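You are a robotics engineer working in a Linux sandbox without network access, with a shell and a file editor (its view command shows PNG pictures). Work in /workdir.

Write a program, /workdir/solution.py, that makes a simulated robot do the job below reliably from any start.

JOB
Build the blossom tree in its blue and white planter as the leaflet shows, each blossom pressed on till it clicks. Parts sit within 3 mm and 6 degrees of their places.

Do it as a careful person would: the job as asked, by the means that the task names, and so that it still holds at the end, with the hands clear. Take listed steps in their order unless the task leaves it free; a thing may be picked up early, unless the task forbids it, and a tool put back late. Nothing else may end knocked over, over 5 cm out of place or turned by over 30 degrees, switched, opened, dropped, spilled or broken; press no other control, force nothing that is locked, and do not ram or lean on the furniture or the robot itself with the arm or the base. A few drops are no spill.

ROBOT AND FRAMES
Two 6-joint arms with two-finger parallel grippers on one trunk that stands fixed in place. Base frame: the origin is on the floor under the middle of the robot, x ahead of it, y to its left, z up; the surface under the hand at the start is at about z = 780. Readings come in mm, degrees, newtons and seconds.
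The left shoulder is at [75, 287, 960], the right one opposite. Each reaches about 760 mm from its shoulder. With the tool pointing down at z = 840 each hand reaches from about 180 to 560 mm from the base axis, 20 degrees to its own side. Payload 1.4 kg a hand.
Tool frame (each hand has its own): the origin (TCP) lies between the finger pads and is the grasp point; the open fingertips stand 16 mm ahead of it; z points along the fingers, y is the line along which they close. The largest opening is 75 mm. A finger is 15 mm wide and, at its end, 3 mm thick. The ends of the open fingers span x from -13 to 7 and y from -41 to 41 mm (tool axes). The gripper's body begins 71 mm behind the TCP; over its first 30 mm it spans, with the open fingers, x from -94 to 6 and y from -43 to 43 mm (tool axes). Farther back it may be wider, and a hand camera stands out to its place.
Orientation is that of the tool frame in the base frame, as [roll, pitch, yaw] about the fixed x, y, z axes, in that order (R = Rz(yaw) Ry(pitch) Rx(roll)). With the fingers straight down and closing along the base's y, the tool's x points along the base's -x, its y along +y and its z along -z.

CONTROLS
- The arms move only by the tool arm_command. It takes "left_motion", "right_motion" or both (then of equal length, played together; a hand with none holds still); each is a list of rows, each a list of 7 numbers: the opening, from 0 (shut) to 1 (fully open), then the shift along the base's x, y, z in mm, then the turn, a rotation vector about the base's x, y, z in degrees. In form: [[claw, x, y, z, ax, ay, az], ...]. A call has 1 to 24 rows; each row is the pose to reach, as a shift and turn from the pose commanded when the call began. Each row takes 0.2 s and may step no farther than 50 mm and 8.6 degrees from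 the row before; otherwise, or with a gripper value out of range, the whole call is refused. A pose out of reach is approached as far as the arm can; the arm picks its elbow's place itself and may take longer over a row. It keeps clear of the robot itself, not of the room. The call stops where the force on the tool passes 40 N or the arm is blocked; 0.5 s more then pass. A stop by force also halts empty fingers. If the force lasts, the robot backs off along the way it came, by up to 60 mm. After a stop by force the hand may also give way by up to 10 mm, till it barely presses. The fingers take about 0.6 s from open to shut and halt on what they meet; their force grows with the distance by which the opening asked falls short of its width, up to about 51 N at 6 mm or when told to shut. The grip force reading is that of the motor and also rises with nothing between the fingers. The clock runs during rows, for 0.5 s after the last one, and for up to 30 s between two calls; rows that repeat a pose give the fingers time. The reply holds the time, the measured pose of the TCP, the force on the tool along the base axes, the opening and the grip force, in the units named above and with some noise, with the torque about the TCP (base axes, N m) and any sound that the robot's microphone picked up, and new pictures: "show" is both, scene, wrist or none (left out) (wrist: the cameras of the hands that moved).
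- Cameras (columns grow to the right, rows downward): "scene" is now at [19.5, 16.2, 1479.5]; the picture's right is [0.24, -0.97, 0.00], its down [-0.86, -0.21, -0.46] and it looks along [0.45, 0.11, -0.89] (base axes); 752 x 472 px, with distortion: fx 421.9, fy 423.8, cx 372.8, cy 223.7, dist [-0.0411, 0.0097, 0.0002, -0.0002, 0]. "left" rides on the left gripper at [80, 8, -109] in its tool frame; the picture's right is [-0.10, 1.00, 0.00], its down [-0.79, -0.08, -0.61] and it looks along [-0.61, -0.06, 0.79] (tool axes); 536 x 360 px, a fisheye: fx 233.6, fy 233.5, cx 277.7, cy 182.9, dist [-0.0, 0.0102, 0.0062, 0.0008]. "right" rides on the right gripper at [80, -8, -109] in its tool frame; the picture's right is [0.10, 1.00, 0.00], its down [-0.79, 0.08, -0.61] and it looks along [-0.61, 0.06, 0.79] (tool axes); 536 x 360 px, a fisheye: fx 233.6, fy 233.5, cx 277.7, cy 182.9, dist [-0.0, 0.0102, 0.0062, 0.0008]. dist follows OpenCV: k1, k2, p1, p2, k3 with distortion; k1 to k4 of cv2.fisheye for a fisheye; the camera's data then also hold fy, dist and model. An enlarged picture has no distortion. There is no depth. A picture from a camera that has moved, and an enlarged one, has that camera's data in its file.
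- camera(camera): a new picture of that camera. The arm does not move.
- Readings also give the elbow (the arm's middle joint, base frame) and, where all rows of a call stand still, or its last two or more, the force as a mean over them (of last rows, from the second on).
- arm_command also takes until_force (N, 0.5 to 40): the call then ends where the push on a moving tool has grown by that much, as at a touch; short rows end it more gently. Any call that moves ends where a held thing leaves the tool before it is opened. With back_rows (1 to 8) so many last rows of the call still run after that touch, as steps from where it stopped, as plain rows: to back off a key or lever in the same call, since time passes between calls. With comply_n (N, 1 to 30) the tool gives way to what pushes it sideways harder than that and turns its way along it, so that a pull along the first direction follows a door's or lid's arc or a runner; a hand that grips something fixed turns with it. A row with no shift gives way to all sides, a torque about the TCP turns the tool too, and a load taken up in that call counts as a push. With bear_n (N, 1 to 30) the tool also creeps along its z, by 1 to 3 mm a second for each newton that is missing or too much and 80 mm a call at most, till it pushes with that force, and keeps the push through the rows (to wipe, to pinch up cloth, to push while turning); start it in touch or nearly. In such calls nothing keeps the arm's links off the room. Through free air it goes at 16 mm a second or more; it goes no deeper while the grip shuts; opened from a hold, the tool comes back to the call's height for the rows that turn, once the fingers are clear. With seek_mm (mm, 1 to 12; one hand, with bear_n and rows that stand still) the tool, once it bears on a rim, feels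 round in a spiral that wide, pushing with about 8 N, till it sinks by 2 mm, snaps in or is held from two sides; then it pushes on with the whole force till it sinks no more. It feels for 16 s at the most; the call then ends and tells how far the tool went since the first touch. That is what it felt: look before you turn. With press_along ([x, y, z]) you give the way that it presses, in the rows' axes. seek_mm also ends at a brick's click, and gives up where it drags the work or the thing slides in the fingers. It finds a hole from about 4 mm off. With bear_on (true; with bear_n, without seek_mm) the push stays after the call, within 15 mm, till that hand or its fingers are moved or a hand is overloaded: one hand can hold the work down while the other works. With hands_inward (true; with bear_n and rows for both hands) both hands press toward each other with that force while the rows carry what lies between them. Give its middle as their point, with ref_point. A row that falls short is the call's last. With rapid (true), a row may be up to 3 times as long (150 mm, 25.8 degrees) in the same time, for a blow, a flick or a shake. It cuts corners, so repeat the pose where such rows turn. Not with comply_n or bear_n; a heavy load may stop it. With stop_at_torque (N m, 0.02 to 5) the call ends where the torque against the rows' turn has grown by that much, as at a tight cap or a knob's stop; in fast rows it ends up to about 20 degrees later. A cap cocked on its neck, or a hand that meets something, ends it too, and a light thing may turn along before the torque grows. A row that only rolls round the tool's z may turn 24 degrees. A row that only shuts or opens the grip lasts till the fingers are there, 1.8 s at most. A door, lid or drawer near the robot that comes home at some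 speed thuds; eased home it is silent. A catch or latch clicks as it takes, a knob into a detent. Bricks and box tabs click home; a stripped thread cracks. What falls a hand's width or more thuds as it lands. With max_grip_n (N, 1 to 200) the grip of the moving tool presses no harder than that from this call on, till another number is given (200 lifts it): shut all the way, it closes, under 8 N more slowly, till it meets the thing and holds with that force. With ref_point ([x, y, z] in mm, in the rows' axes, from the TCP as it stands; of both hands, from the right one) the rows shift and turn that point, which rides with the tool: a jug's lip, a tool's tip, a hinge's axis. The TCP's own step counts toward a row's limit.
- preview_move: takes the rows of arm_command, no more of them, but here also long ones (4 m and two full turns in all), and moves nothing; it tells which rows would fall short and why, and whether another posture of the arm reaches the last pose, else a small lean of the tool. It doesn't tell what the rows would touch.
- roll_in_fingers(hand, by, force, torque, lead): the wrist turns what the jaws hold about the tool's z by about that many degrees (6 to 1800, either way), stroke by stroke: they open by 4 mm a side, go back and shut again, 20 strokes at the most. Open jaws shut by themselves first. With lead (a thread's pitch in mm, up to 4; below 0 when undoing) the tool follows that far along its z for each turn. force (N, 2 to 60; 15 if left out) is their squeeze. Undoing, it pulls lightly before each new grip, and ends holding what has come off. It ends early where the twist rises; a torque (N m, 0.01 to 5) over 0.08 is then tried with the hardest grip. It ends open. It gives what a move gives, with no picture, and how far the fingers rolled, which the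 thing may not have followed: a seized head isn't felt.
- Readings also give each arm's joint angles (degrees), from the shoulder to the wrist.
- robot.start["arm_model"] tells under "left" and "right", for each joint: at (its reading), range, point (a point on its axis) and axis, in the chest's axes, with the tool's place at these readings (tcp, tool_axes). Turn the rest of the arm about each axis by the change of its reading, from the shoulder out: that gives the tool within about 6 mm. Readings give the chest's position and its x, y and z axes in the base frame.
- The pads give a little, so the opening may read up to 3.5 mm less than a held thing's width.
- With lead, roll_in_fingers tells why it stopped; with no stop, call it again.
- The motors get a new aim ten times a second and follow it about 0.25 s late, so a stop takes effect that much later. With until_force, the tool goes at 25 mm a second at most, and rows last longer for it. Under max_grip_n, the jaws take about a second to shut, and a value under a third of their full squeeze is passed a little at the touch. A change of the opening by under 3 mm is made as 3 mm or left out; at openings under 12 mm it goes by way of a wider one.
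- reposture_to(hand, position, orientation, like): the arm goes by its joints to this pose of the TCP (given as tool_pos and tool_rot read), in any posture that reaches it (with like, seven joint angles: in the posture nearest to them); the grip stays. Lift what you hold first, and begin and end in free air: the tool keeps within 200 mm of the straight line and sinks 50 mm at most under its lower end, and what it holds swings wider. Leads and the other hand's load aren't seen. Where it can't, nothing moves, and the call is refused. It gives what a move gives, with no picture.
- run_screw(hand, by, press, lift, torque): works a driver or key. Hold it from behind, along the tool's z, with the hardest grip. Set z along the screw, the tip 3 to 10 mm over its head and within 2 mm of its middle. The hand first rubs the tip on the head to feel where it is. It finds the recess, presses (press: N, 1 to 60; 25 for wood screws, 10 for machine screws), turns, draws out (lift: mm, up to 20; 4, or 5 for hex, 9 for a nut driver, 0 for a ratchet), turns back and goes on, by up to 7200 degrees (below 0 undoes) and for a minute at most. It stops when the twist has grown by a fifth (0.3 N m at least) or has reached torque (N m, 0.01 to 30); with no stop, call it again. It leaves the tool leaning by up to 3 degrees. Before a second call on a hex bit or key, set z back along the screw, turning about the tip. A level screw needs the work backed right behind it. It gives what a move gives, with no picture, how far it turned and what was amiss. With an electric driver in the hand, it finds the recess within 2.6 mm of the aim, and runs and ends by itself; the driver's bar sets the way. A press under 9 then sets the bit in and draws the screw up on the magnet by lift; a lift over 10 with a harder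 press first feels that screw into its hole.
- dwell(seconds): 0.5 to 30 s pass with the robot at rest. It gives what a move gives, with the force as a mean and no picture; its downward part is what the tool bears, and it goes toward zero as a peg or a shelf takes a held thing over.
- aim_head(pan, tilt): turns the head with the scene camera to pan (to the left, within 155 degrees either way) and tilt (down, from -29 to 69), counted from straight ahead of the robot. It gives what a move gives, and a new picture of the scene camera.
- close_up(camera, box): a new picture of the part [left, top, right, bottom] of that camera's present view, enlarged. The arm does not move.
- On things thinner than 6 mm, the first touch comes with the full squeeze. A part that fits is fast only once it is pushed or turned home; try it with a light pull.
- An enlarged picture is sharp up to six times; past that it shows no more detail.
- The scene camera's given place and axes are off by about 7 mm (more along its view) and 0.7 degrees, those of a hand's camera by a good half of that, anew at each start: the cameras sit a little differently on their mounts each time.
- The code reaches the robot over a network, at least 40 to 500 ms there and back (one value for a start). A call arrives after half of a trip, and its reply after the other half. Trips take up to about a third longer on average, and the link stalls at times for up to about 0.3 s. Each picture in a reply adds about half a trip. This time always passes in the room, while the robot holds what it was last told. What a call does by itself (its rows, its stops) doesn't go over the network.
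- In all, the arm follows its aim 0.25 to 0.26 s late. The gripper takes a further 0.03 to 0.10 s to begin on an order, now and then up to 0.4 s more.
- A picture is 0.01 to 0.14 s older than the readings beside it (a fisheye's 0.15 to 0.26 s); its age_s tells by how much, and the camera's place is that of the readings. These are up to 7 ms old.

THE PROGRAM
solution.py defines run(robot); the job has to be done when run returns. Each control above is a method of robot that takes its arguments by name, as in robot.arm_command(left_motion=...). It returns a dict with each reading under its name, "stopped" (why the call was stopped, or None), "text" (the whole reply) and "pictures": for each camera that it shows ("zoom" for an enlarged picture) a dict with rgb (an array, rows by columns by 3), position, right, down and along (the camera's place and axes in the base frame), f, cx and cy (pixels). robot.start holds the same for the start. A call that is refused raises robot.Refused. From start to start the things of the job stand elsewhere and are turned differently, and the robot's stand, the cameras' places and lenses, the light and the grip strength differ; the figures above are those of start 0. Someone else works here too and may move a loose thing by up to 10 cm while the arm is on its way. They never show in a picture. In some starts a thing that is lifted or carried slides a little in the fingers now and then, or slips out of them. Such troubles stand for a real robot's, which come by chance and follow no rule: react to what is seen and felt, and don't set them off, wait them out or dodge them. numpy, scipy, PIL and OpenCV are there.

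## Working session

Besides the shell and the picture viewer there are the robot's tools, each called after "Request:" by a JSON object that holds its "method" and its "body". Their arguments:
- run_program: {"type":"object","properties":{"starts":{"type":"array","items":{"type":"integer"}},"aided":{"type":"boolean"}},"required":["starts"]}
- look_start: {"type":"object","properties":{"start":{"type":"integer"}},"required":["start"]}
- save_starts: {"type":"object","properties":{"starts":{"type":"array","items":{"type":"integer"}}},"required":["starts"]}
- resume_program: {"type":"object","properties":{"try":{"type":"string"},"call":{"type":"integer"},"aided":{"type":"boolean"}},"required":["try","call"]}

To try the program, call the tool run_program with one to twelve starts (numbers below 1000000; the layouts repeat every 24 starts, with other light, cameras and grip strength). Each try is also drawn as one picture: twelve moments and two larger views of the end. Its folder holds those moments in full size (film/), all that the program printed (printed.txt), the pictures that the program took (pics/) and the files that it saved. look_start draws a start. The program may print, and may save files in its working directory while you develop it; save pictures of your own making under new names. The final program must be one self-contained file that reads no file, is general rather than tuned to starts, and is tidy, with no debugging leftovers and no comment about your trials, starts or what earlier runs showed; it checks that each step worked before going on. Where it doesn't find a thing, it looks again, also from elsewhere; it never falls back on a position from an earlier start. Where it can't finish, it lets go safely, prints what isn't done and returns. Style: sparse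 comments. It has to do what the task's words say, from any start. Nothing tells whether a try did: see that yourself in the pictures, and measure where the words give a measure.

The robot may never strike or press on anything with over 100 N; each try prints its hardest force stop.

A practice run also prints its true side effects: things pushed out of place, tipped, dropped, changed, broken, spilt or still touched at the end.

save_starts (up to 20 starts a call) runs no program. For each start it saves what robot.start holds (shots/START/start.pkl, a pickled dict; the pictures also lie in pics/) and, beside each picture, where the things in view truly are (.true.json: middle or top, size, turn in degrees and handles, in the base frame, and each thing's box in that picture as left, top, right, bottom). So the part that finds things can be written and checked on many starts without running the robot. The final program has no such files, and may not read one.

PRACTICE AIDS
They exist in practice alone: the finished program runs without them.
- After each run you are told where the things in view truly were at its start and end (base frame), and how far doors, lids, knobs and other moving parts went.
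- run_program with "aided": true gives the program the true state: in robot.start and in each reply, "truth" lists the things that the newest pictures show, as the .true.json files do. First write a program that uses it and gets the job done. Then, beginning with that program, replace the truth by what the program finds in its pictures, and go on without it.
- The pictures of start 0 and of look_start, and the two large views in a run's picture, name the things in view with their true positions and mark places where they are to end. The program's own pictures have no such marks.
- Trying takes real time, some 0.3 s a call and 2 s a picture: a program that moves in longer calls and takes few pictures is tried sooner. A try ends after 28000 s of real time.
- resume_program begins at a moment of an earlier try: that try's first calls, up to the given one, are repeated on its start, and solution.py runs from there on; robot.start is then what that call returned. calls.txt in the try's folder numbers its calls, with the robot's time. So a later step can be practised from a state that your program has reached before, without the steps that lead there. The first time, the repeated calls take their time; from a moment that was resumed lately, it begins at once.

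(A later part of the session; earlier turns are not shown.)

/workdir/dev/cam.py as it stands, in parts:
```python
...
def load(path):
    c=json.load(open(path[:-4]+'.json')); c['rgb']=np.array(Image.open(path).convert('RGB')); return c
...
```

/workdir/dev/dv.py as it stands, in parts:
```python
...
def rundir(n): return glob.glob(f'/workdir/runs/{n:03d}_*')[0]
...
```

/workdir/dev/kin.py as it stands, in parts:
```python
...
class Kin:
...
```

```bash
cd /workdir/dev; python3 - <<'E'
from dv import *
from kin import Kin
log=pickle.load(open(rundir(14)+'/log.pkl','rb'))
S=pickle.load(open('../shots/1/start.pkl','rb'));k=Kin(S,'right')
p=np.array(S['right_tool_pos'])
for e in log[1:]:
    r=np.array(e['kw']['right_motion']); p=p+r[-1,1:4]
    if e['n']%5==2 or e['n']>60: print(e['n'],r[:,1:4].round(0).tolist() if len(r)<3 else '',p-e['right_tool_pos'],np.array(e['right_joint angles'])[[0,1,3,4,5,6]],e['right_wrist_force'],e['stopped'])
E
```

```text
2  [ 8.97  1.47 -1.91] [40.5 33.3 68.5 54.1 91.6  5.6] [-4.6, -3.0, -1.1] None
7 [[-1.0, -1.0, -2.0]] [ 0.22 -1.32 -8.05] [40.5 34.1 68.3 54.2 92.2  5.3] [-1.8, -2.6, -0.4] None
12 [[-2.0, -1.0, -2.0]] [ -3.73  -3.32 -12.99] [40.7 34.5 68.8 54.7 92.7  5.3] [-0.6, -1.1, -0.1] None
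17 [[-2.0, -1.0, -2.0]] [ -5.45  -3.   -12.71] [40.9 35.4 69.5 55.7 93.2  5.7] [0.5, 0.0, 1.0] None
22 [[-2.0, -1.0, -2.0]] [ -5.62  -2.45 -11.72] [41.1 35.9 71.  56.4 93.8  6.3] [0.6, -0.8, 0.2] None
27 [[-2.0, -1.0, -2.0]] [ -5.12  -3.17 -11.9 ] [41.6 36.9 71.3 58.  94.4  7.1] [-0.1, -0.2, 1.1] None
32 [[-2.0, -1.0, -2.0]] [ -6.82  -4.12 -12.45] [41.9 37.6 72.  58.9 95.1  7.5] [-0.4, 0.3, 0.7] None
37 [[2.0, 1.0, 2.0]] [ 0.88  1.93 -2.9 ] [41.8 37.6 72.2 58.8 95.1  7.5] [-0.1, -0.8, 0.6] None
42 [[2.0, 1.0, 2.0]] [4.78 5.15 4.18] [41.6 37.5 71.6 58.4 94.8  7.3] [-3.1, -2.2, -1.9] None
47 [[2.0, 1.0, 2.0]] [4.75 3.1  9.09] [41.5 37.4 70.7 56.9 94.4  7. ] [0.1, 0.7, -0.8] None
52 [[2.0, 1.0, 2.0]] [ 7.37  4.78 15.21] [41.2 37.3 70.  56.3 93.8  6.2] [1.0, 0.8, -1.4] None
57 [[1.0, 1.0, 2.0]] [ 7.82  4.68 19.65] [41.  36.9 69.3 55.1 93.5  5.7] [-0.5, 0.5, -0.9] None
61 [[1.0, 1.0, 2.0]] [ 6.74  2.58 17.98] [40.7 36.2 68.2 54.3 93.   5.4] [1.7, 0.9, -2.1] None
62 [[1.0, 1.0, 2.0]] [ 6.17  1.67 16.89] [40.7 36.2 67.7 54.2 92.8  5.3] [0.5, 1.2, -1.4] None
63 [[-18.0, -9.0, -35.0], [-6.0, -2.0, -17.0]] [1.78 0.48 1.48] [40.8 36.2 67.8 54.4 92.9  5.3] [-0.3, -0.1, -0.7] None
64 [[-14.0, -8.0, -20.0], [-1.0, -1.0, -1.0]] [1.67 0.68 0.59] [40.8 36.2 67.8 54.7 92.9  5.3] [-0.5, 0.6, 0.4] None
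65 [[-14.0, -9.0, -19.0], [-1.0, -1.0, -0.0]] [3.28 1.99 4.59] [40.8 36.2 68.7 54.7 92.9  5.3] [-0.4, 0.3, -1.1] None
66 [[10.0, 5.0, 15.0], [-3.0, -2.0, -4.0]] [-0.23 -0.12  0.18] [40.7 36.2 68.6 54.6 92.9  5.3] [-0.4, 0.2, 0.6] None
67 [[13.0, 7.0, 20.0], [1.0, -0.0, 0.0]] [-0.92 -0.92 -0.11] [40.6 36.2 68.6 54.2 92.8  5.2] [2.2, 1.9, 0.8] None
68 [[14.0, 8.0, 20.0], [2.0, 1.0, 0.0]] [0.38 0.48 1.09] [40.6 36.2 68.8 54.1 92.8  5.1] [0.8, 0.6, 0.0] None
69 [[-13.0, -8.0, -19.0], [0.0, -1.0, -1.0]] [4.27 3.19 6.09] [40.5 36.2 69.9 54.2 92.8  5.1] [-1.6, -0.5, -1.5] None
70 [[9.0, 4.0, 13.0], [-4.0, -3.0, -6.0]] [-0.13 -1.23 -0.11] [40.6 36.2 69.9 53.9 92.8  5.1] [2.0, 2.7, 2.0] None
71 [[-15.0, -9.0, -21.0], [1.0, 1.0, 0.0]] [3.57 2.28 3.79] [40.6 36.2 70.5 54.2 92.9  5.1] [-2.7, -2.1, -1.6] None
72 [[-19.0, -12.0, -24.0], [-3.0, -3.0, -3.0]] [2.27 1.78 1.19] [40.6 36.3 70.6 54.8 92.9  5.1] [-0.4, -0.3, 1.3] None
73 [[-18.0, -12.0, -22.0], [-2.0, -2.0, -1.0]] [2.26 1.48 1.58] [40.5 36.3 70.8 55.1 93.   5.2] [-0.7, 0.3, -0.4] None
74 [[14.0, 7.0, 21.0], [-2.0, -2.0, -1.0]] [-1.52 -2.03 -1.42] [40.5 36.3 70.5 54.7 92.9  5.1] [1.1, 1.8, 1.6] None
75 [[17.0, 11.0, 25.0], [2.0, 2.0, 2.0]] [-1.01 -1.72 -0.22] [40.5 36.3 70.5 54.2 92.9  5. ] [0.9, 0.0, 0.5] None
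76 [[17.0, 10.0, 24.0], [2.0, 1.0, 0.0]] [-1.81 -2.42 -0.43] [40.5 36.2 70.5 53.4 92.8  4.9] [2.4, 2.2, 1.9] None
77 [[-13.0, -8.0, -21.0], [2.0, 2.0, 1.0]] [3.38 2.08 2.98] [40.5 36.2 70.9 53.8 92.8  5. ] [-1.9, -2.1, -0.7] None
78 [[12.0, 6.0, 20.0], [-3.0, -2.0, -3.0]] [-1.91 -2.42 -3.01] [40.5 36.2 70.3 53.7 92.7  4.9] [2.6, 2.2, 0.4] None
79 [[-16.0, -9.0, -21.0], [2.0, 2.0, 3.0]] [4.68 3.98 4.59] [40.5 36.2 71.1 54.2 92.8  5. ] [-1.3, -0.6, -0.1] None
80 [[-23.0, -16.0, -28.0], [-4.0, -4.0, -4.0]] [3.78 2.69 2.89] [40.5 36.3 71.5 54.9 92.9  5.1] [0.0, -0.6, -0.3] None
81 [[-22.0, -15.0, -26.0], [-3.0, -3.0, -3.0]] [5.17 3.37 4.88] [40.5 36.3 72.4 55.2 93.   5.1] [-2.5, -1.6, -1.4] None
82 [[14.0, 7.0, 21.0], [-5.0, -4.0, -5.0]] [-3.81 -4.02 -3.92] [40.6 36.3 71.6 54.7 92.9  5.1] [0.1, 0.8, 1.3] None
83 [[22.0, 14.0, 30.0], [4.0, 4.0, 4.0]] [-3.42 -3.9  -5.52] [40.5 36.3 70.5 54.6 92.8  5. ] [-0.3, 0.0, 0.1] None
84 [[22.0, 14.0, 33.0], [4.0, 4.0, 6.0]] [-4.81 -4.61 -7.83] [40.5 36.2 69.  54.6 92.6  4.9] [0.9, 0.7, 0.7] None
85 [[-13.0, -7.0, -17.0], [5.0, 4.0, 8.0]] [3.96 3.28 1.48] [40.4 36.2 69.  55.7 92.7  4.9] [-2.2, -0.9, -1.1] None
86 [[14.0, 6.0, 26.0], [-3.0, -4.0, -1.0]] [-3.63 -4.03 -5.01] [40.4 36.2 68.  55.3 92.5  4.8] [0.7, 0.6, 0.7] None
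87 [[-16.0, -9.0, -23.0], [4.0, 4.0, 5.0]] [6.68 4.49 5.69] [40.6 36.2 69.  56.2 92.9  5.1] [-1.5, -1.1, -0.5] None
88 [[-27.0, -18.0, -33.0], [-6.0, -5.0, -5.0]] [2.77 1.78 1.59] [40.6 36.3 69.1 56.8 93.1  5.4] [-1.6, -0.3, -0.2] None
89 [[-23.0, -15.0, -28.0], [-2.0, -2.0, -1.0]] [2.47 2.78 2.48] [40.5 36.5 69.1 57.5 93.3  5.6] [-2.6, -1.7, -1.6] None
90 [[18.0, 8.0, 28.0], [-2.0, -3.0, -2.0]] [-6.62 -5.81 -7.62] [40.4 36.5 67.6 56.9 93.1  5.5] [1.5, 1.9, 1.7] None
```

```bash
cd /workdir; ls; ls dev dev/src src 2>/dev/null
```

```text
dev
pics
runs
shots
solution.py
start0
summ.py
summ2.py
dev:
ba.py
cam.py
dv.py
e1.py
e2.py
e3.py
e4.py
e5.py
e6.py
fit1.pkl
fit2.pkl
fit5.pkl
fitf.pkl
kin.py
leaf.png
leaf.py
lib0.py
m.png
m1.png
mk.sh
mont.py
rect.py
shapes0.py
src
t1.py
t2.py
t3.py
t4.py
t5.py
t6.py
t7.py

dev/src:
a_geom.py
c_vision.py
```

```bash
cd /workdir/dev; cat kin.py cam.py lib0.py mk.sh; cat src/a_geom.py 2>/dev/null || cat ../src/a_geom.py
```

```text
import numpy as np, pickle
from scipy.spatial.transform import Rotation as Rot
def rv(v): return Rot.from_rotvec(v).as_matrix()
class Kin:
    def __init__(s,start,hand):
        m=start['arm_model'][hand]
        C=np.array(start['chest axes'],float).T; c=np.array(start['chest position'],float)
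        k=[0,1,3,4,5,6]
        s.at=np.array(m['at'])[k]; s.rng=np.array(m['range'])[k]
        s.pt=np.array(m['point'])[k]@C.T+c
        s.ax=np.array(m['axis'])[k]@C.T; s.ax/=np.linalg.norm(s.ax,axis=1)[:,None]
        s.p0=C@np.array(m['tcp'])+c
        u,_,vt=np.linalg.svd(C@np.array(m['tool_axes']).T); s.R0=u@vt
    def fk(s,q,full=False):
        R=np.eye(3);t=np.zeros(3);P=[];A=[]
        for i in range(6):
            P.append(R@s.pt[i]+t);A.append(R@s.ax[i])
            Ri=rv(s.ax[i]*np.radians(q[i]-s.at[i]))
            t=R@(s.pt[i]-Ri@s.pt[i])+t; R=R@Ri
        if full: return R@s.p0+t,R@s.R0,np.array(P),np.array(A)
        return R@s.p0+t,R@s.R0
    def ik(s,p,R,q0=None,n=60):
        q=np.array(s.at if q0 is None else q0,float)
        for _ in range(n):
            pp,RR,P,A=s.fk(q,True)
            e=np.r_[p-pp,200*Rot.from_matrix(R@RR.T).as_rotvec()]
            if np.linalg.norm(e)<.05:break
            J=np.r_[np.cross(A,pp-P).T,200*A.T]
            d=np.degrees(J.T@np.linalg.solve(J@J.T+25*np.eye(6),e))
            d*=min(1,15/np.abs(d).max())
            q=np.clip(q+d,s.rng[:,0],s.rng[:,1])
        return q,np.linalg.norm(e)
def eul(r): return Rot.from_euler('xyz',r,degrees=True).as_matrix()
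import numpy as np, cv2, json
from PIL import Image
def load(path):
    c=json.load(open(path[:-4]+'.json')); c['rgb']=np.array(Image.open(path).convert('RGB')); return c
def axes(c): return np.array([c['right'],c['down'],c['along']],float)
def project(c,P):
    P=np.asarray(P,float); X=(P-np.array(c['position']))@axes(c).T
    x=X[...,0]/X[...,2]; y=X[...,1]/X[...,2]
    m=c.get('model'); 
    if m=='fisheye':
        r=np.hypot(X[...,0],X[...,1]); th=np.arctan2(r,X[...,2]); k=c['dist']
        td=th*(1+k[0]*th**2+k[1]*th**4+k[2]*th**6+k[3]*th**8); s=td/np.maximum(r,1e-9)
        x=X[...,0]*s;y=X[...,1]*s
    elif m=='radial':
        k1,k2,p1,p2,k3=c['dist']; r2=x*x+y*y; d=1+k1*r2+k2*r2**2+k3*r2**3
        x,y=x*d+2*p1*x*y+p2*(r2+2*x*x), y*d+p1*(r2+2*y*y)+2*p2*x*y
    return np.stack([c['f']*x+c['cx'],c.get('fy',c['f'])*y+c['cy']],-1)
def rays(c,uv):
    uv=np.asarray(uv,float); x=(uv[...,0]-c['cx'])/c['f']; y=(uv[...,1]-c['cy'])/c.get('fy',c['f']); m=c.get('model')
    if m=='fisheye':
        td=np.hypot(x,y); th=td.copy(); k=c['dist']
        for _ in range(8): th=td/(1+k[0]*th**2+k[1]*th**4+k[2]*th**6+k[3]*th**8)
        s=np.sin(th)/np.maximum(td,1e-9); d=np.stack([x*s,y*s,np.cos(th)],-1)
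    else:
        if m=='radial':
            k1,k2,p1,p2,k3=c['dist']; x0,y0=x.copy(),y.copy()
            for _ in range(8):
                r2=x*x+y*y; dd=1+k1*r2+k2*r2**2+k3*r2**3
                x,y=(x0-2*p1*x*y-p2*(r2+2*x*x))/dd,(y0-p1*(r2+2*y*y)-2*p2*x*y)/dd
        d=np.stack([x,y,np.ones_like(x)],-1); d/=np.linalg.norm(d,axis=-1,keepdims=True)
    return d@axes(c)
def onz(c,uv,z):
    d=rays(c,uv); p=np.array(c['position']); return p+d*((z-p[2])/d[...,2])[...,None]
import pickle
DOWN=np.diag([-1.,1,-1])
def Rz(a): return rv([0,0,np.radians(a)])
def Ry(a): return rv([0,np.radians(a),0])
def Rx(a): return rv([np.radians(a),0,0])
class Bot:
    def __init__(s,robot):
        s.r=robot; s.last=robot.start; s.n=0; s.log=[]
        st=robot.start if 'arm_model' in robot.start else pickle.load(open('/workdir/shots/0/start.pkl','rb'))
        s.k={h:Kin(st,h) for h in('left','right')}
        s.grip={h:min(1,s.last[h+'_gripper_width']/75) for h in s.k}
    def call(s,name,tag=None,**kw):
        r=getattr(s.r,name)(**kw); s.n+=1
        if 'left_tool_pos' in r: s.last=r
        e={k:v for k,v in r.items() if k!='pictures'}; e['call']=name; e['kw']=kw; e['n']=s.n; e['tag']=tag; e['state']={k:v for k,v in s.last.items() if k not in('pictures','text','truth')}
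        s.log.append(e); pickle.dump(s.log,open('log.pkl','wb'))
        return r
    def pose(s,h): return np.array(s.last[h+'_tool_pos']),eul(s.last[h+'_tool_rot'])
    def q(s,h): return np.array(s.last[h+'_joint angles'])[[0,1,3,4,5,6]]
    def rel(s,h,d,w=(0,0,0),g=None,step=35,hold=1,**kw):
        if g is not None: s.grip[h]=g
        d=np.array(d,float); w=np.array(w,float)
        n=int(max(1,np.ceil(np.linalg.norm(d)/step),np.ceil(np.linalg.norm(w)/8)))
        parts=int(np.ceil((n+hold)/24)); n=int(np.ceil(n/parts))
        for j in range(parts):
            rows=[[s.grip[h],*(d/parts*min(i,n)/n),*(w/parts*min(i,n)/n)] for i in range(1,n+1+hold)]
            r=s.call('arm_command',**{h+'_motion':np.round(rows,3).tolist()},**kw)
            if r['stopped']: print('stopped',s.n,r['stopped']); break
        return r
    def goto(s,h,p,R,**kw):
        p0,R0=s.pose(h)
        q,e=s.k[h].ik(np.array(p,float),R,s.q(h))
        if e>1: print('unreach',s.n,h,p,q.round(),e)
        return s.rel(h,np.array(p)-p0,Rot.from_matrix(R@R0.T).as_rotvec(degrees=True),**kw)
    def joints(s,h,q):
        p,R=s.k[h].fk(q)
        return s.call('reposture_to',hand=h,position=p.tolist(),orientation=Rot.from_matrix(R).as_euler('xyz',degrees=True).tolist())
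    def pic(s,c,tag=None): return s.call('camera',tag=tag,camera=c)['pictures'][c]
    def zoom(s,c,cam,P,z,tag=None):
        u,v=project(cam,P); H,W=cam['rgb'].shape[:2]; w,h=W/z/2,H/z/2
        u=np.clip(u,w,W-w); v=np.clip(v,h,H-h)
        return s.call('close_up',tag=tag,camera=c,box=[float(u-w),float(v-h),float(u+w),float(v+h)])['pictures']['zoom']
    def jmove(s,h,q1,g=None,**kw):
        k=s.k[h]; q=s.q(h); q1=np.array(q1,float)
        if g is not None: s.grip[h]=g
        m=1
        while True:
            T=[k.fk(q+(q1-q)*i/m) for i in range(m+1)]
            if all(np.linalg.norm(a[0]-c[0])<45 and Rot.from_matrix(a[1]@c[1].T).magnitude()<np.radians(8.2) for a,c in zip(T,T[1:])): break
            m+=1
        i=0
        while i<m:
            p0,R0=T[i]; seg=T[i+1:i+21]; i+=len(seg)
            r=s.call('arm_command',**{h+'_motion':[[s.grip[h],*(p-p0).tolist(),*Rot.from_matrix(R@R0.T).as_rotvec(degrees=True).tolist()] for p,R in seg]},**kw)
            if r['stopped']: print('stopped',s.n,r['stopped']); break
#!/bin/bash
cd /workdir/dev; cat kin.py cam.py lib0.py $1 > ../solution.py
import cv2
import numpy as np
from scipy.spatial import ConvexHull
from scipy.spatial.transform import Rotation

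TABLE = 780.0
UP = np.array([0.0, 0.0, 1.0])


# ---------------------------------------------------------------- geometry

def vec(*values):
    return np.array(values, float)


def unit(v):
    return v / np.maximum(np.linalg.norm(v, axis=-1, keepdims=True), 1e-12)


def turn(rotvec):
    """Rotation matrix of a rotation vector in degrees."""
    return cv2.Rodrigues(np.radians(np.asarray(rotvec, float)))[0]


def proper(R):
    """The nearest proper rotation."""
    u, _, vt = np.linalg.svd(R)
    return u @ vt


def turn_of(R):
    return Rotation.from_matrix(R).as_rotvec(degrees=True)


def rot_x(a):
    return turn([a, 0, 0])


def rot_y(a):
    return turn([0, a, 0])


def rot_z(a):
    return turn([0, 0, a])


def frame(R=None, p=(0, 0, 0)):
    T = np.eye(4)
    if R is not None:
        T[:3, :3] = R
    T[:3, 3] = p
    return T


def shift(x, y, z):
    return frame(p=(x, y, z))


def inv(T):
    return frame(T[:3, :3].T, -T[:3, :3].T @ T[:3, 3])


def apply(T, points):
    return np.asarray(points, float) @ T[:3, :3].T + T[:3, 3]


def nudge(T, d):
    """T moved by d[:3] and turned by d[3:] about its own origin, in base axes."""
    return frame(proper(turn(d[3:]) @ T[:3, :3]), T[:3, 3] + d[:3])


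def gap(A, B):
    """The nudge that takes B to A."""
    return np.r_[A[:3, 3] - B[:3, 3], turn_of(A[:3, :3] @ B[:3, :3].T)]


def yaw_of(T):
    return np.degrees(np.arctan2(T[1, 0], T[0, 0]))


def tilt_of(T):
    return np.degrees(np.arccos(np.clip(T[2, 2], -1, 1)))


def wrap(angle):
    return (angle + 180) % 360 - 180


def ramp(x, low, high):
    return np.clip((x - low) / (high - low), 0, 1)


def box(low, high):
    return np.array([[x, y, z] for x in (low[0], high[0]) for y in (low[1], high[1])
                     for z in (low[2], high[2])], float)


def ring(centre, radius, axis=UP, sides=12):
    u = unit(np.cross(axis, [0.0, 1.0, 0.0] if abs(axis[1]) < 0.95 else [1.0, 0.0, 0.0]))
    a = np.arange(sides)[:, None] * 2 * np.pi / sides
    return np.asarray(centre, float) + radius * (np.cos(a) * u + np.sin(a) * np.cross(axis, u))


def lathe(x, y, profile, sides=12):
    return np.vstack([ring((x, y, z), r, sides=sides) for z, r in profile])


def egg(centre, radii):
    levels = np.radians([-75, -45, -20, 0, 20, 45, 75])
    return lathe(0, 0, zip(np.sin(levels), np.cos(levels)), 14) * radii + centre


def limb(nodes):
    """Convex pieces of a tube through nodes (x, y, z, radius)."""
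    nodes = np.asarray(nodes, float)
    along = unit(np.diff(nodes[:, :3], axis=0))
    axes = unit(np.vstack([along[:1], along[1:] + along[:-1], along[-1:]]))
    rings = [ring(n[:3], n[3], a) for n, a in zip(nodes, axes)]
    return [np.vstack(pair) for pair in zip(rings, rings[1:])]


class Shape:
    """A union of convex, coloured pieces."""

    def __init__(self, pieces):
        self.points = [np.asarray(p, float) for p, _ in pieces]
        self.colours = [c for _, c in pieces]
        self.all = np.vstack(self.points)
        self.first = np.cumsum([0] + [len(p) for p in self.points])
        self.centres = np.array([(p.min(0) + p.max(0)) / 2 for p in self.points])
        self.radii = np.array([np.linalg.norm(p - c, axis=1).max() for p, c in zip(self.points, self.centres)])
        faces = [np.unique(ConvexHull(p).equations.round(5), axis=0) for p in self.points]
        most = max(map(len, faces))
        self.planes = np.array([f[np.arange(most) % len(f)] for f in faces])

    def hits(self, origin, directions):
        """Distance along each ray to each piece (inf where it misses)."""
        to = self.centres - origin
        ahead = directions @ to.T
        ray, piece = np.nonzero((to ** 2).sum(1) - ahead ** 2 < self.radii ** 2)
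        planes = self.planes[piece]
        slope = np.einsum('ijk,ik->ij', planes[..., :3], directions[ray])
        t = -(planes[..., :3] @ origin + planes[..., 3]) / np.where(np.abs(slope) < 1e-9, 1e-9, slope)
        enter = np.where(slope < 0, t, -np.inf).max(1)
        leave = np.where(slope >= 0, t, np.inf).min(1)
        out = np.full(ahead.shape, np.inf)
        met = (enter < leave) & (enter > 0)
        out[ray[met], piece[met]] = enter[met]
        return out

    def distance(self, points):
        """Lower bound of the distance from each point to the shape, negative inside."""
        planes = self.planes.reshape(-1, 4)
        side = points @ planes[:, :3].T + planes[:, 3]
        return side.reshape(len(points), *self.planes.shape[:2]).max(2).min(1)
```

```bash
cd /workdir/dev; cat src/c_vision.py; cat dv.py
```

```text
# ---------------------------------------------------------------- pictures

class View:
    """A picture with its camera; pose holds the axes right, down and along."""

    def __init__(self, picture):
        self.rgb = np.asarray(picture['rgb'], np.float32)
        axes = np.array([picture['right'], picture['down'], picture['along']], float).T
        self.pose = frame(proper(axes), picture['position'])
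        self.f = vec(picture['f'], picture.get('fy', picture['f']))
        self.centre = vec(picture['cx'], picture['cy'])
        self.fisheye = picture.get('model') == 'fisheye'
        self.dist = picture.get('dist')
        self.size = vec(self.rgb.shape[1], self.rgb.shape[0])

    def stretch(self, r2):
        k = self.dist
        if self.fisheye:
            return 1 + r2 * (k[0] + r2 * (k[1] + r2 * (k[2] + r2 * k[3])))
        return 1 if k is None else 1 + r2 * (k[0] + r2 * (k[1] + r2 * k[4]))

    def pixels(self, local):
        if self.fisheye:
            r = np.maximum(np.linalg.norm(local[..., :2], axis=-1, keepdims=True), 1e-9)
            xy = local[..., :2] / r * np.arctan2(r, local[..., 2:])
        else:
            xy = local[..., :2] / np.maximum(local[..., 2:], 1.0)
        return xy * self.stretch(np.minimum((xy ** 2).sum(-1, keepdims=True), 3)) * self.f + self.centre

    def project(self, points):
        return self.pixels(apply(inv(self.pose), points))

    def rays(self, uv):
        seen = xy = (np.asarray(uv, float) - self.centre) / self.f
        for _ in range(0 if self.dist is None else 6):
            xy = seen / self.stretch((xy ** 2).sum(-1, keepdims=True))
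        r = np.maximum(np.linalg.norm(xy, axis=-1, keepdims=True), 1e-9)
        local = np.concatenate([xy * np.sin(r) / r, np.cos(r)] if self.fisheye else [xy, np.ones_like(r)], -1)
        return unit(local) @ self.pose[:3, :3].T

    def on_level(self, uv, z):
        rays = self.rays(uv)
        return self.pose[:3, 3] + rays * (z - self.pose[2, 3]) / np.minimum(rays[..., 2:], -1e-3)

    def inside(self, uv, margin=0):
        return ((uv >= margin) & (uv <= self.size - 1 - margin)).all(-1)

    def sample(self, uv):
        uv = uv.astype(np.float32)
        return cv2.remap(self.rgb, uv[..., 0], uv[..., 1], cv2.INTER_LINEAR, borderMode=cv2.BORDER_REPLICATE)


def likeness(rgb, colour):
    """How much each pixel looks like the colour, from 0 to 1."""
    r, g, b = (rgb[..., i] + 3 for i in range(3))
    rg, gb = (r - g) / (r + g), (g - b) / (g + b)
    if colour == 'blue':
        return ramp((b - r) / (b + r), 0.08, 0.22) * ramp(-gb, 0.03, 0.10)
    if colour == 'green':
        return ramp(-rg, 0.04, 0.13) * ramp(gb, 0.10, 0.22)
    if colour == 'red':
        return ramp(rg, 0.28, 0.42)
    if colour == 'yellow':
        return ramp(gb, 0.42, 0.58) * ramp(rg, -0.03, 0.02) * ramp(rg, 0.34, 0.26)
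    if colour == 'orange':
        return ramp(rg, 0.22, 0.32) * ramp(gb, 0.2, 0.35)
    if colour == 'gold':
        return ramp(gb, 0.30, 0.48) * ramp(rg, -0.03, 0.03)
    if colour == 'brown':
        return ramp(rg - gb, -0.09, -0.02) * ramp(rg, 0.04, 0.09) * ramp(rg, 0.36, 0.28) * ramp(g, 125, 90)
    if colour == 'black':
        return ramp(g, 125, 85) * ramp(np.abs(rg), 0.17, 0.11) * ramp(np.abs(gb), 0.24, 0.16)
    return ramp(np.abs(rg), 0.11, 0.06) * ramp(np.abs(gb), 0.19, 0.12)


class Thing:
    def __init__(self, name, shape, pose):
        self.name, self.shape, self.pose = name, shape, pose


def outline(view, thing, others, spacing):
    """Points on the thing's visible colour borders: vertex pairs, fractions, pixels, outward normals, colours."""
    shape = thing.shape
    local = apply(inv(view.pose) @ thing.pose, shape.all)
    flat = view.pixels(local)
    found = []
    for i, colour in enumerate(shape.colours):
        span = slice(shape.first[i], shape.first[i + 1])
        if colour is None or local[span, 2].min() < 15:
            continue
        a = cv2.convexHull((local[span, :2] / local[span, 2:]).astype(np.float32), returnPoints=False)[:, 0] + span.start
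        b = np.roll(a, -1)
        ends = np.r_[0, np.cumsum(np.linalg.norm(flat[b] - flat[a], axis=1))]
        at = np.arange(spacing / 2, ends[-1], max(spacing, ends[-1] / 150))
        side = np.searchsorted(ends, at) - 1
        found.append(np.c_[a[side], b[side], (at - ends[side]) / np.diff(ends)[side], np.full(len(at), i)])
    found = np.vstack(found) if found else np.zeros((0, 4))
    a, b, piece = found[:, [0, 1, 3]].T.astype(int)
    part = found[:, 2:3]
    point = local[a] * (1 - part) + local[b] * part
    uv = view.pixels(point)
    normal = unit(view.pixels(point + 0.1 * unit(local[b] - local[a])) - uv) @ np.array([[0, -1], [1, 0]])
    colours = np.array([str(c) for c in shape.colours])[piece]
    keep = np.nonzero(view.inside(uv, 4))[0]
    depth = np.linalg.norm(point[keep], axis=1)[:, None]
    rays = view.rays(uv[keep] + 1.5 * normal[keep])
    good = np.ones(len(keep), bool)
    for other in [thing] + [o for o in others if o is not thing]:
        back = inv(other.pose)
        t = other.shape.hits(apply(back, view.pose[:3, 3]), rays @ back[:3, :3].T)
        alike = colours[keep][:, None] == np.array([str(c) for c in other.shape.colours])
        good &= ~((t < depth - 1.5) | (alike & np.isfinite(t))).any(1)
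    keep = keep[good]
    return a[keep], b[keep], part[keep], uv[keep], normal[keep], colours[keep]


class Edges:
    """Candidate picture edges across the outline of one thing in one view."""

    def __init__(self, view, thing, others, reach, spacing=6):
        self.view, self.thing = view, thing
        self.a, self.b, self.part, self.uv, self.normal, self.colours = outline(view, thing, others, spacing)
        self.points = thing.shape.all[self.a] * (1 - self.part) + thing.shape.all[self.b] * self.part
        self.count = len(self.uv)
        if not self.count:
            return
        t = np.arange(-reach - 4, reach + 5)
        line = self.uv[:, None] + t[:, None] * self.normal[:, None]
        side = self.normal[:, None, ::-1] * [1.5, -1.5]
        rgb = (view.sample(line - side) + view.sample(line) + view.sample(line + side)) / 3
        like = np.zeros(rgb.shape[:2], np.float32)
        for colour in set(self.colours):
            like[self.colours == colour] = likeness(rgb[self.colours == colour], colour)
        step = np.linalg.norm(rgb[:, 2:] - rgb[:, :-2], axis=2)
        before, here, after = step[:, 2:-4], step[:, 3:-3], step[:, 4:-2]
        inner = (like[:, :-8] + like[:, 1:-7] + like[:, 2:-6]) / 3
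        outer = (like[:, 6:-2] + like[:, 7:-1] + like[:, 8:]) / 3
        peak = (here >= before) & (here > after)
        self.score = peak * ramp(here, 4, 30) ** 0.5 * np.clip(inner - outer + 0.25 * inner * ramp(here, 25, 70), 0, 1)
        self.offset = t[4:-4] + np.clip((after - before) / np.maximum(2 * (2 * here - before - after), 1e-6), -0.5, 0.5)

    def match(self, width):
        """Distance from each outline point to its best edge, and that edge's weight."""
        now = ((self.view.project(apply(self.thing.pose, self.points)) - self.uv) * self.normal).sum(1)
        miss = self.offset - now[:, None]
        weight = self.score / (1 + (miss / width) ** 2) ** 2
        best = weight.argmax(1)[:, None]
        return np.take_along_axis(miss, best, 1)[:, 0], np.take_along_axis(weight, best, 1)[:, 0]

    def slopes(self):
        """The outline's points in the base frame and their pixels' change along the normal per mm."""
        points = apply(self.thing.pose, self.points)
        moved = self.view.project(points[:, None] + 0.1 * np.eye(3)) - self.view.project(points)[:, None]
        return points, np.einsum('ijk,ik->ij', moved, self.normal) * 10


def find_shift(view, things, others, reach):
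    """The picture shift, in pixels, that best lays the things' outlines on their colours, and its score."""
    step = max(1, int(round(reach / 24)))
    small = cv2.resize(view.rgb, None, fx=1 / step, fy=1 / step, interpolation=cv2.INTER_AREA)
    n = int(reach / step)
    total, count = np.zeros((2 * n + 1, 2 * n + 1), np.float32), 0
    for thing in things:
        uv, normal, colours = outline(view, thing, others, 6)[3:]
        for colour in set(colours):
            like = cv2.GaussianBlur(likeness(small, colour), (0, 0), 1.0)
            like = cv2.copyMakeBorder(like, *[n + 4] * 4, cv2.BORDER_REPLICATE)
            for sign in (1, -1):
                at = (uv[colours == colour] + 0.5) / step - 0.5 - sign * 2 * normal[colours == colour]
                for u, v in np.round(at).astype(int) + 4:
                    total += sign * like[v:v + 2 * n + 1, u:u + 2 * n + 1]
        count += len(uv)
    v, u = np.mgrid[-n:n + 1, -n:n + 1]
    total = total / max(count, 1) * (1 - 0.15 * (u ** 2 + v ** 2) / n ** 2)
    best = np.unravel_index(total.argmax(), total.shape)
    return vec(u[best], v[best]) * step, float(total[best])
import glob,json,pickle,os,sys
from PIL import Image
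HERE='/workdir/dev/'
for _f in sorted(glob.glob(HERE+'src/[a-y]_*.py')):
    exec(compile(open(_f).read(),_f,'exec'))
np.set_printoptions(precision=2,suppress=True,linewidth=170)
def rundir(n): return glob.glob(f'/workdir/runs/{n:03d}_*')[0]
def lv(path):
    c=json.load(open(path[:-4]+'.json')); c['rgb']=np.array(Image.open(path).convert('RGB')); return View(c)
def rv_(run,n): return lv(glob.glob(f'{rundir(run)}/pics/{n:03d}_*.png')[0])
def draw(view,things,others=None,reach=4,scale=1,gamma=.8):
    im=np.ascontiguousarray((255*(view.rgb/255)**gamma).astype(np.uint8))
    if scale!=1: im=cv2.resize(im,None,fx=scale,fy=scale,interpolation=cv2.INTER_CUBIC)
    for t in things:
        e=Edges(view,t,others or things,reach,4)
        if not e.count: continue
        m,w=e.match(1.5)
        for p,ww in zip(e.uv,w):
            cv2.circle(im,tuple((((p+.5)*scale-.5)*16).round().astype(int)),14,(0,255,255) if ww>.3 else (255,0,255),-1,cv2.LINE_AA,4)
    return im
def sheet(ims,cols,out=HERE+'m.png',scale=1):
    if scale!=1: ims=[cv2.resize(i,None,fx=scale,fy=scale,interpolation=cv2.INTER_AREA) for i in ims]
    h=max(i.shape[0] for i in ims);w=max(i.shape[1] for i in ims)
    ims=[np.pad(i,((0,h-i.shape[0]),(0,w-i.shape[1]),(0,0))) for i in ims]
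    while len(ims)%cols: ims.append(ims[0]*0)
    Image.fromarray(np.vstack([np.hstack(ims[i:i+cols]) for i in range(0,len(ims),cols)])).save(out)
def pics(run,kind=''): return sorted(glob.glob(f'{rundir(run)}/pics/*{kind}.png'))
def lab(im,t):
    im=np.ascontiguousarray(im); cv2.putText(im,str(t),(3,16),0,.6,(255,0,255),2); return im
def raw(f,g=.8): return lab((255*(np.array(Image.open(f).convert('RGB'))/255)**g).astype(np.uint8),os.path.basename(f)[:-4])
```

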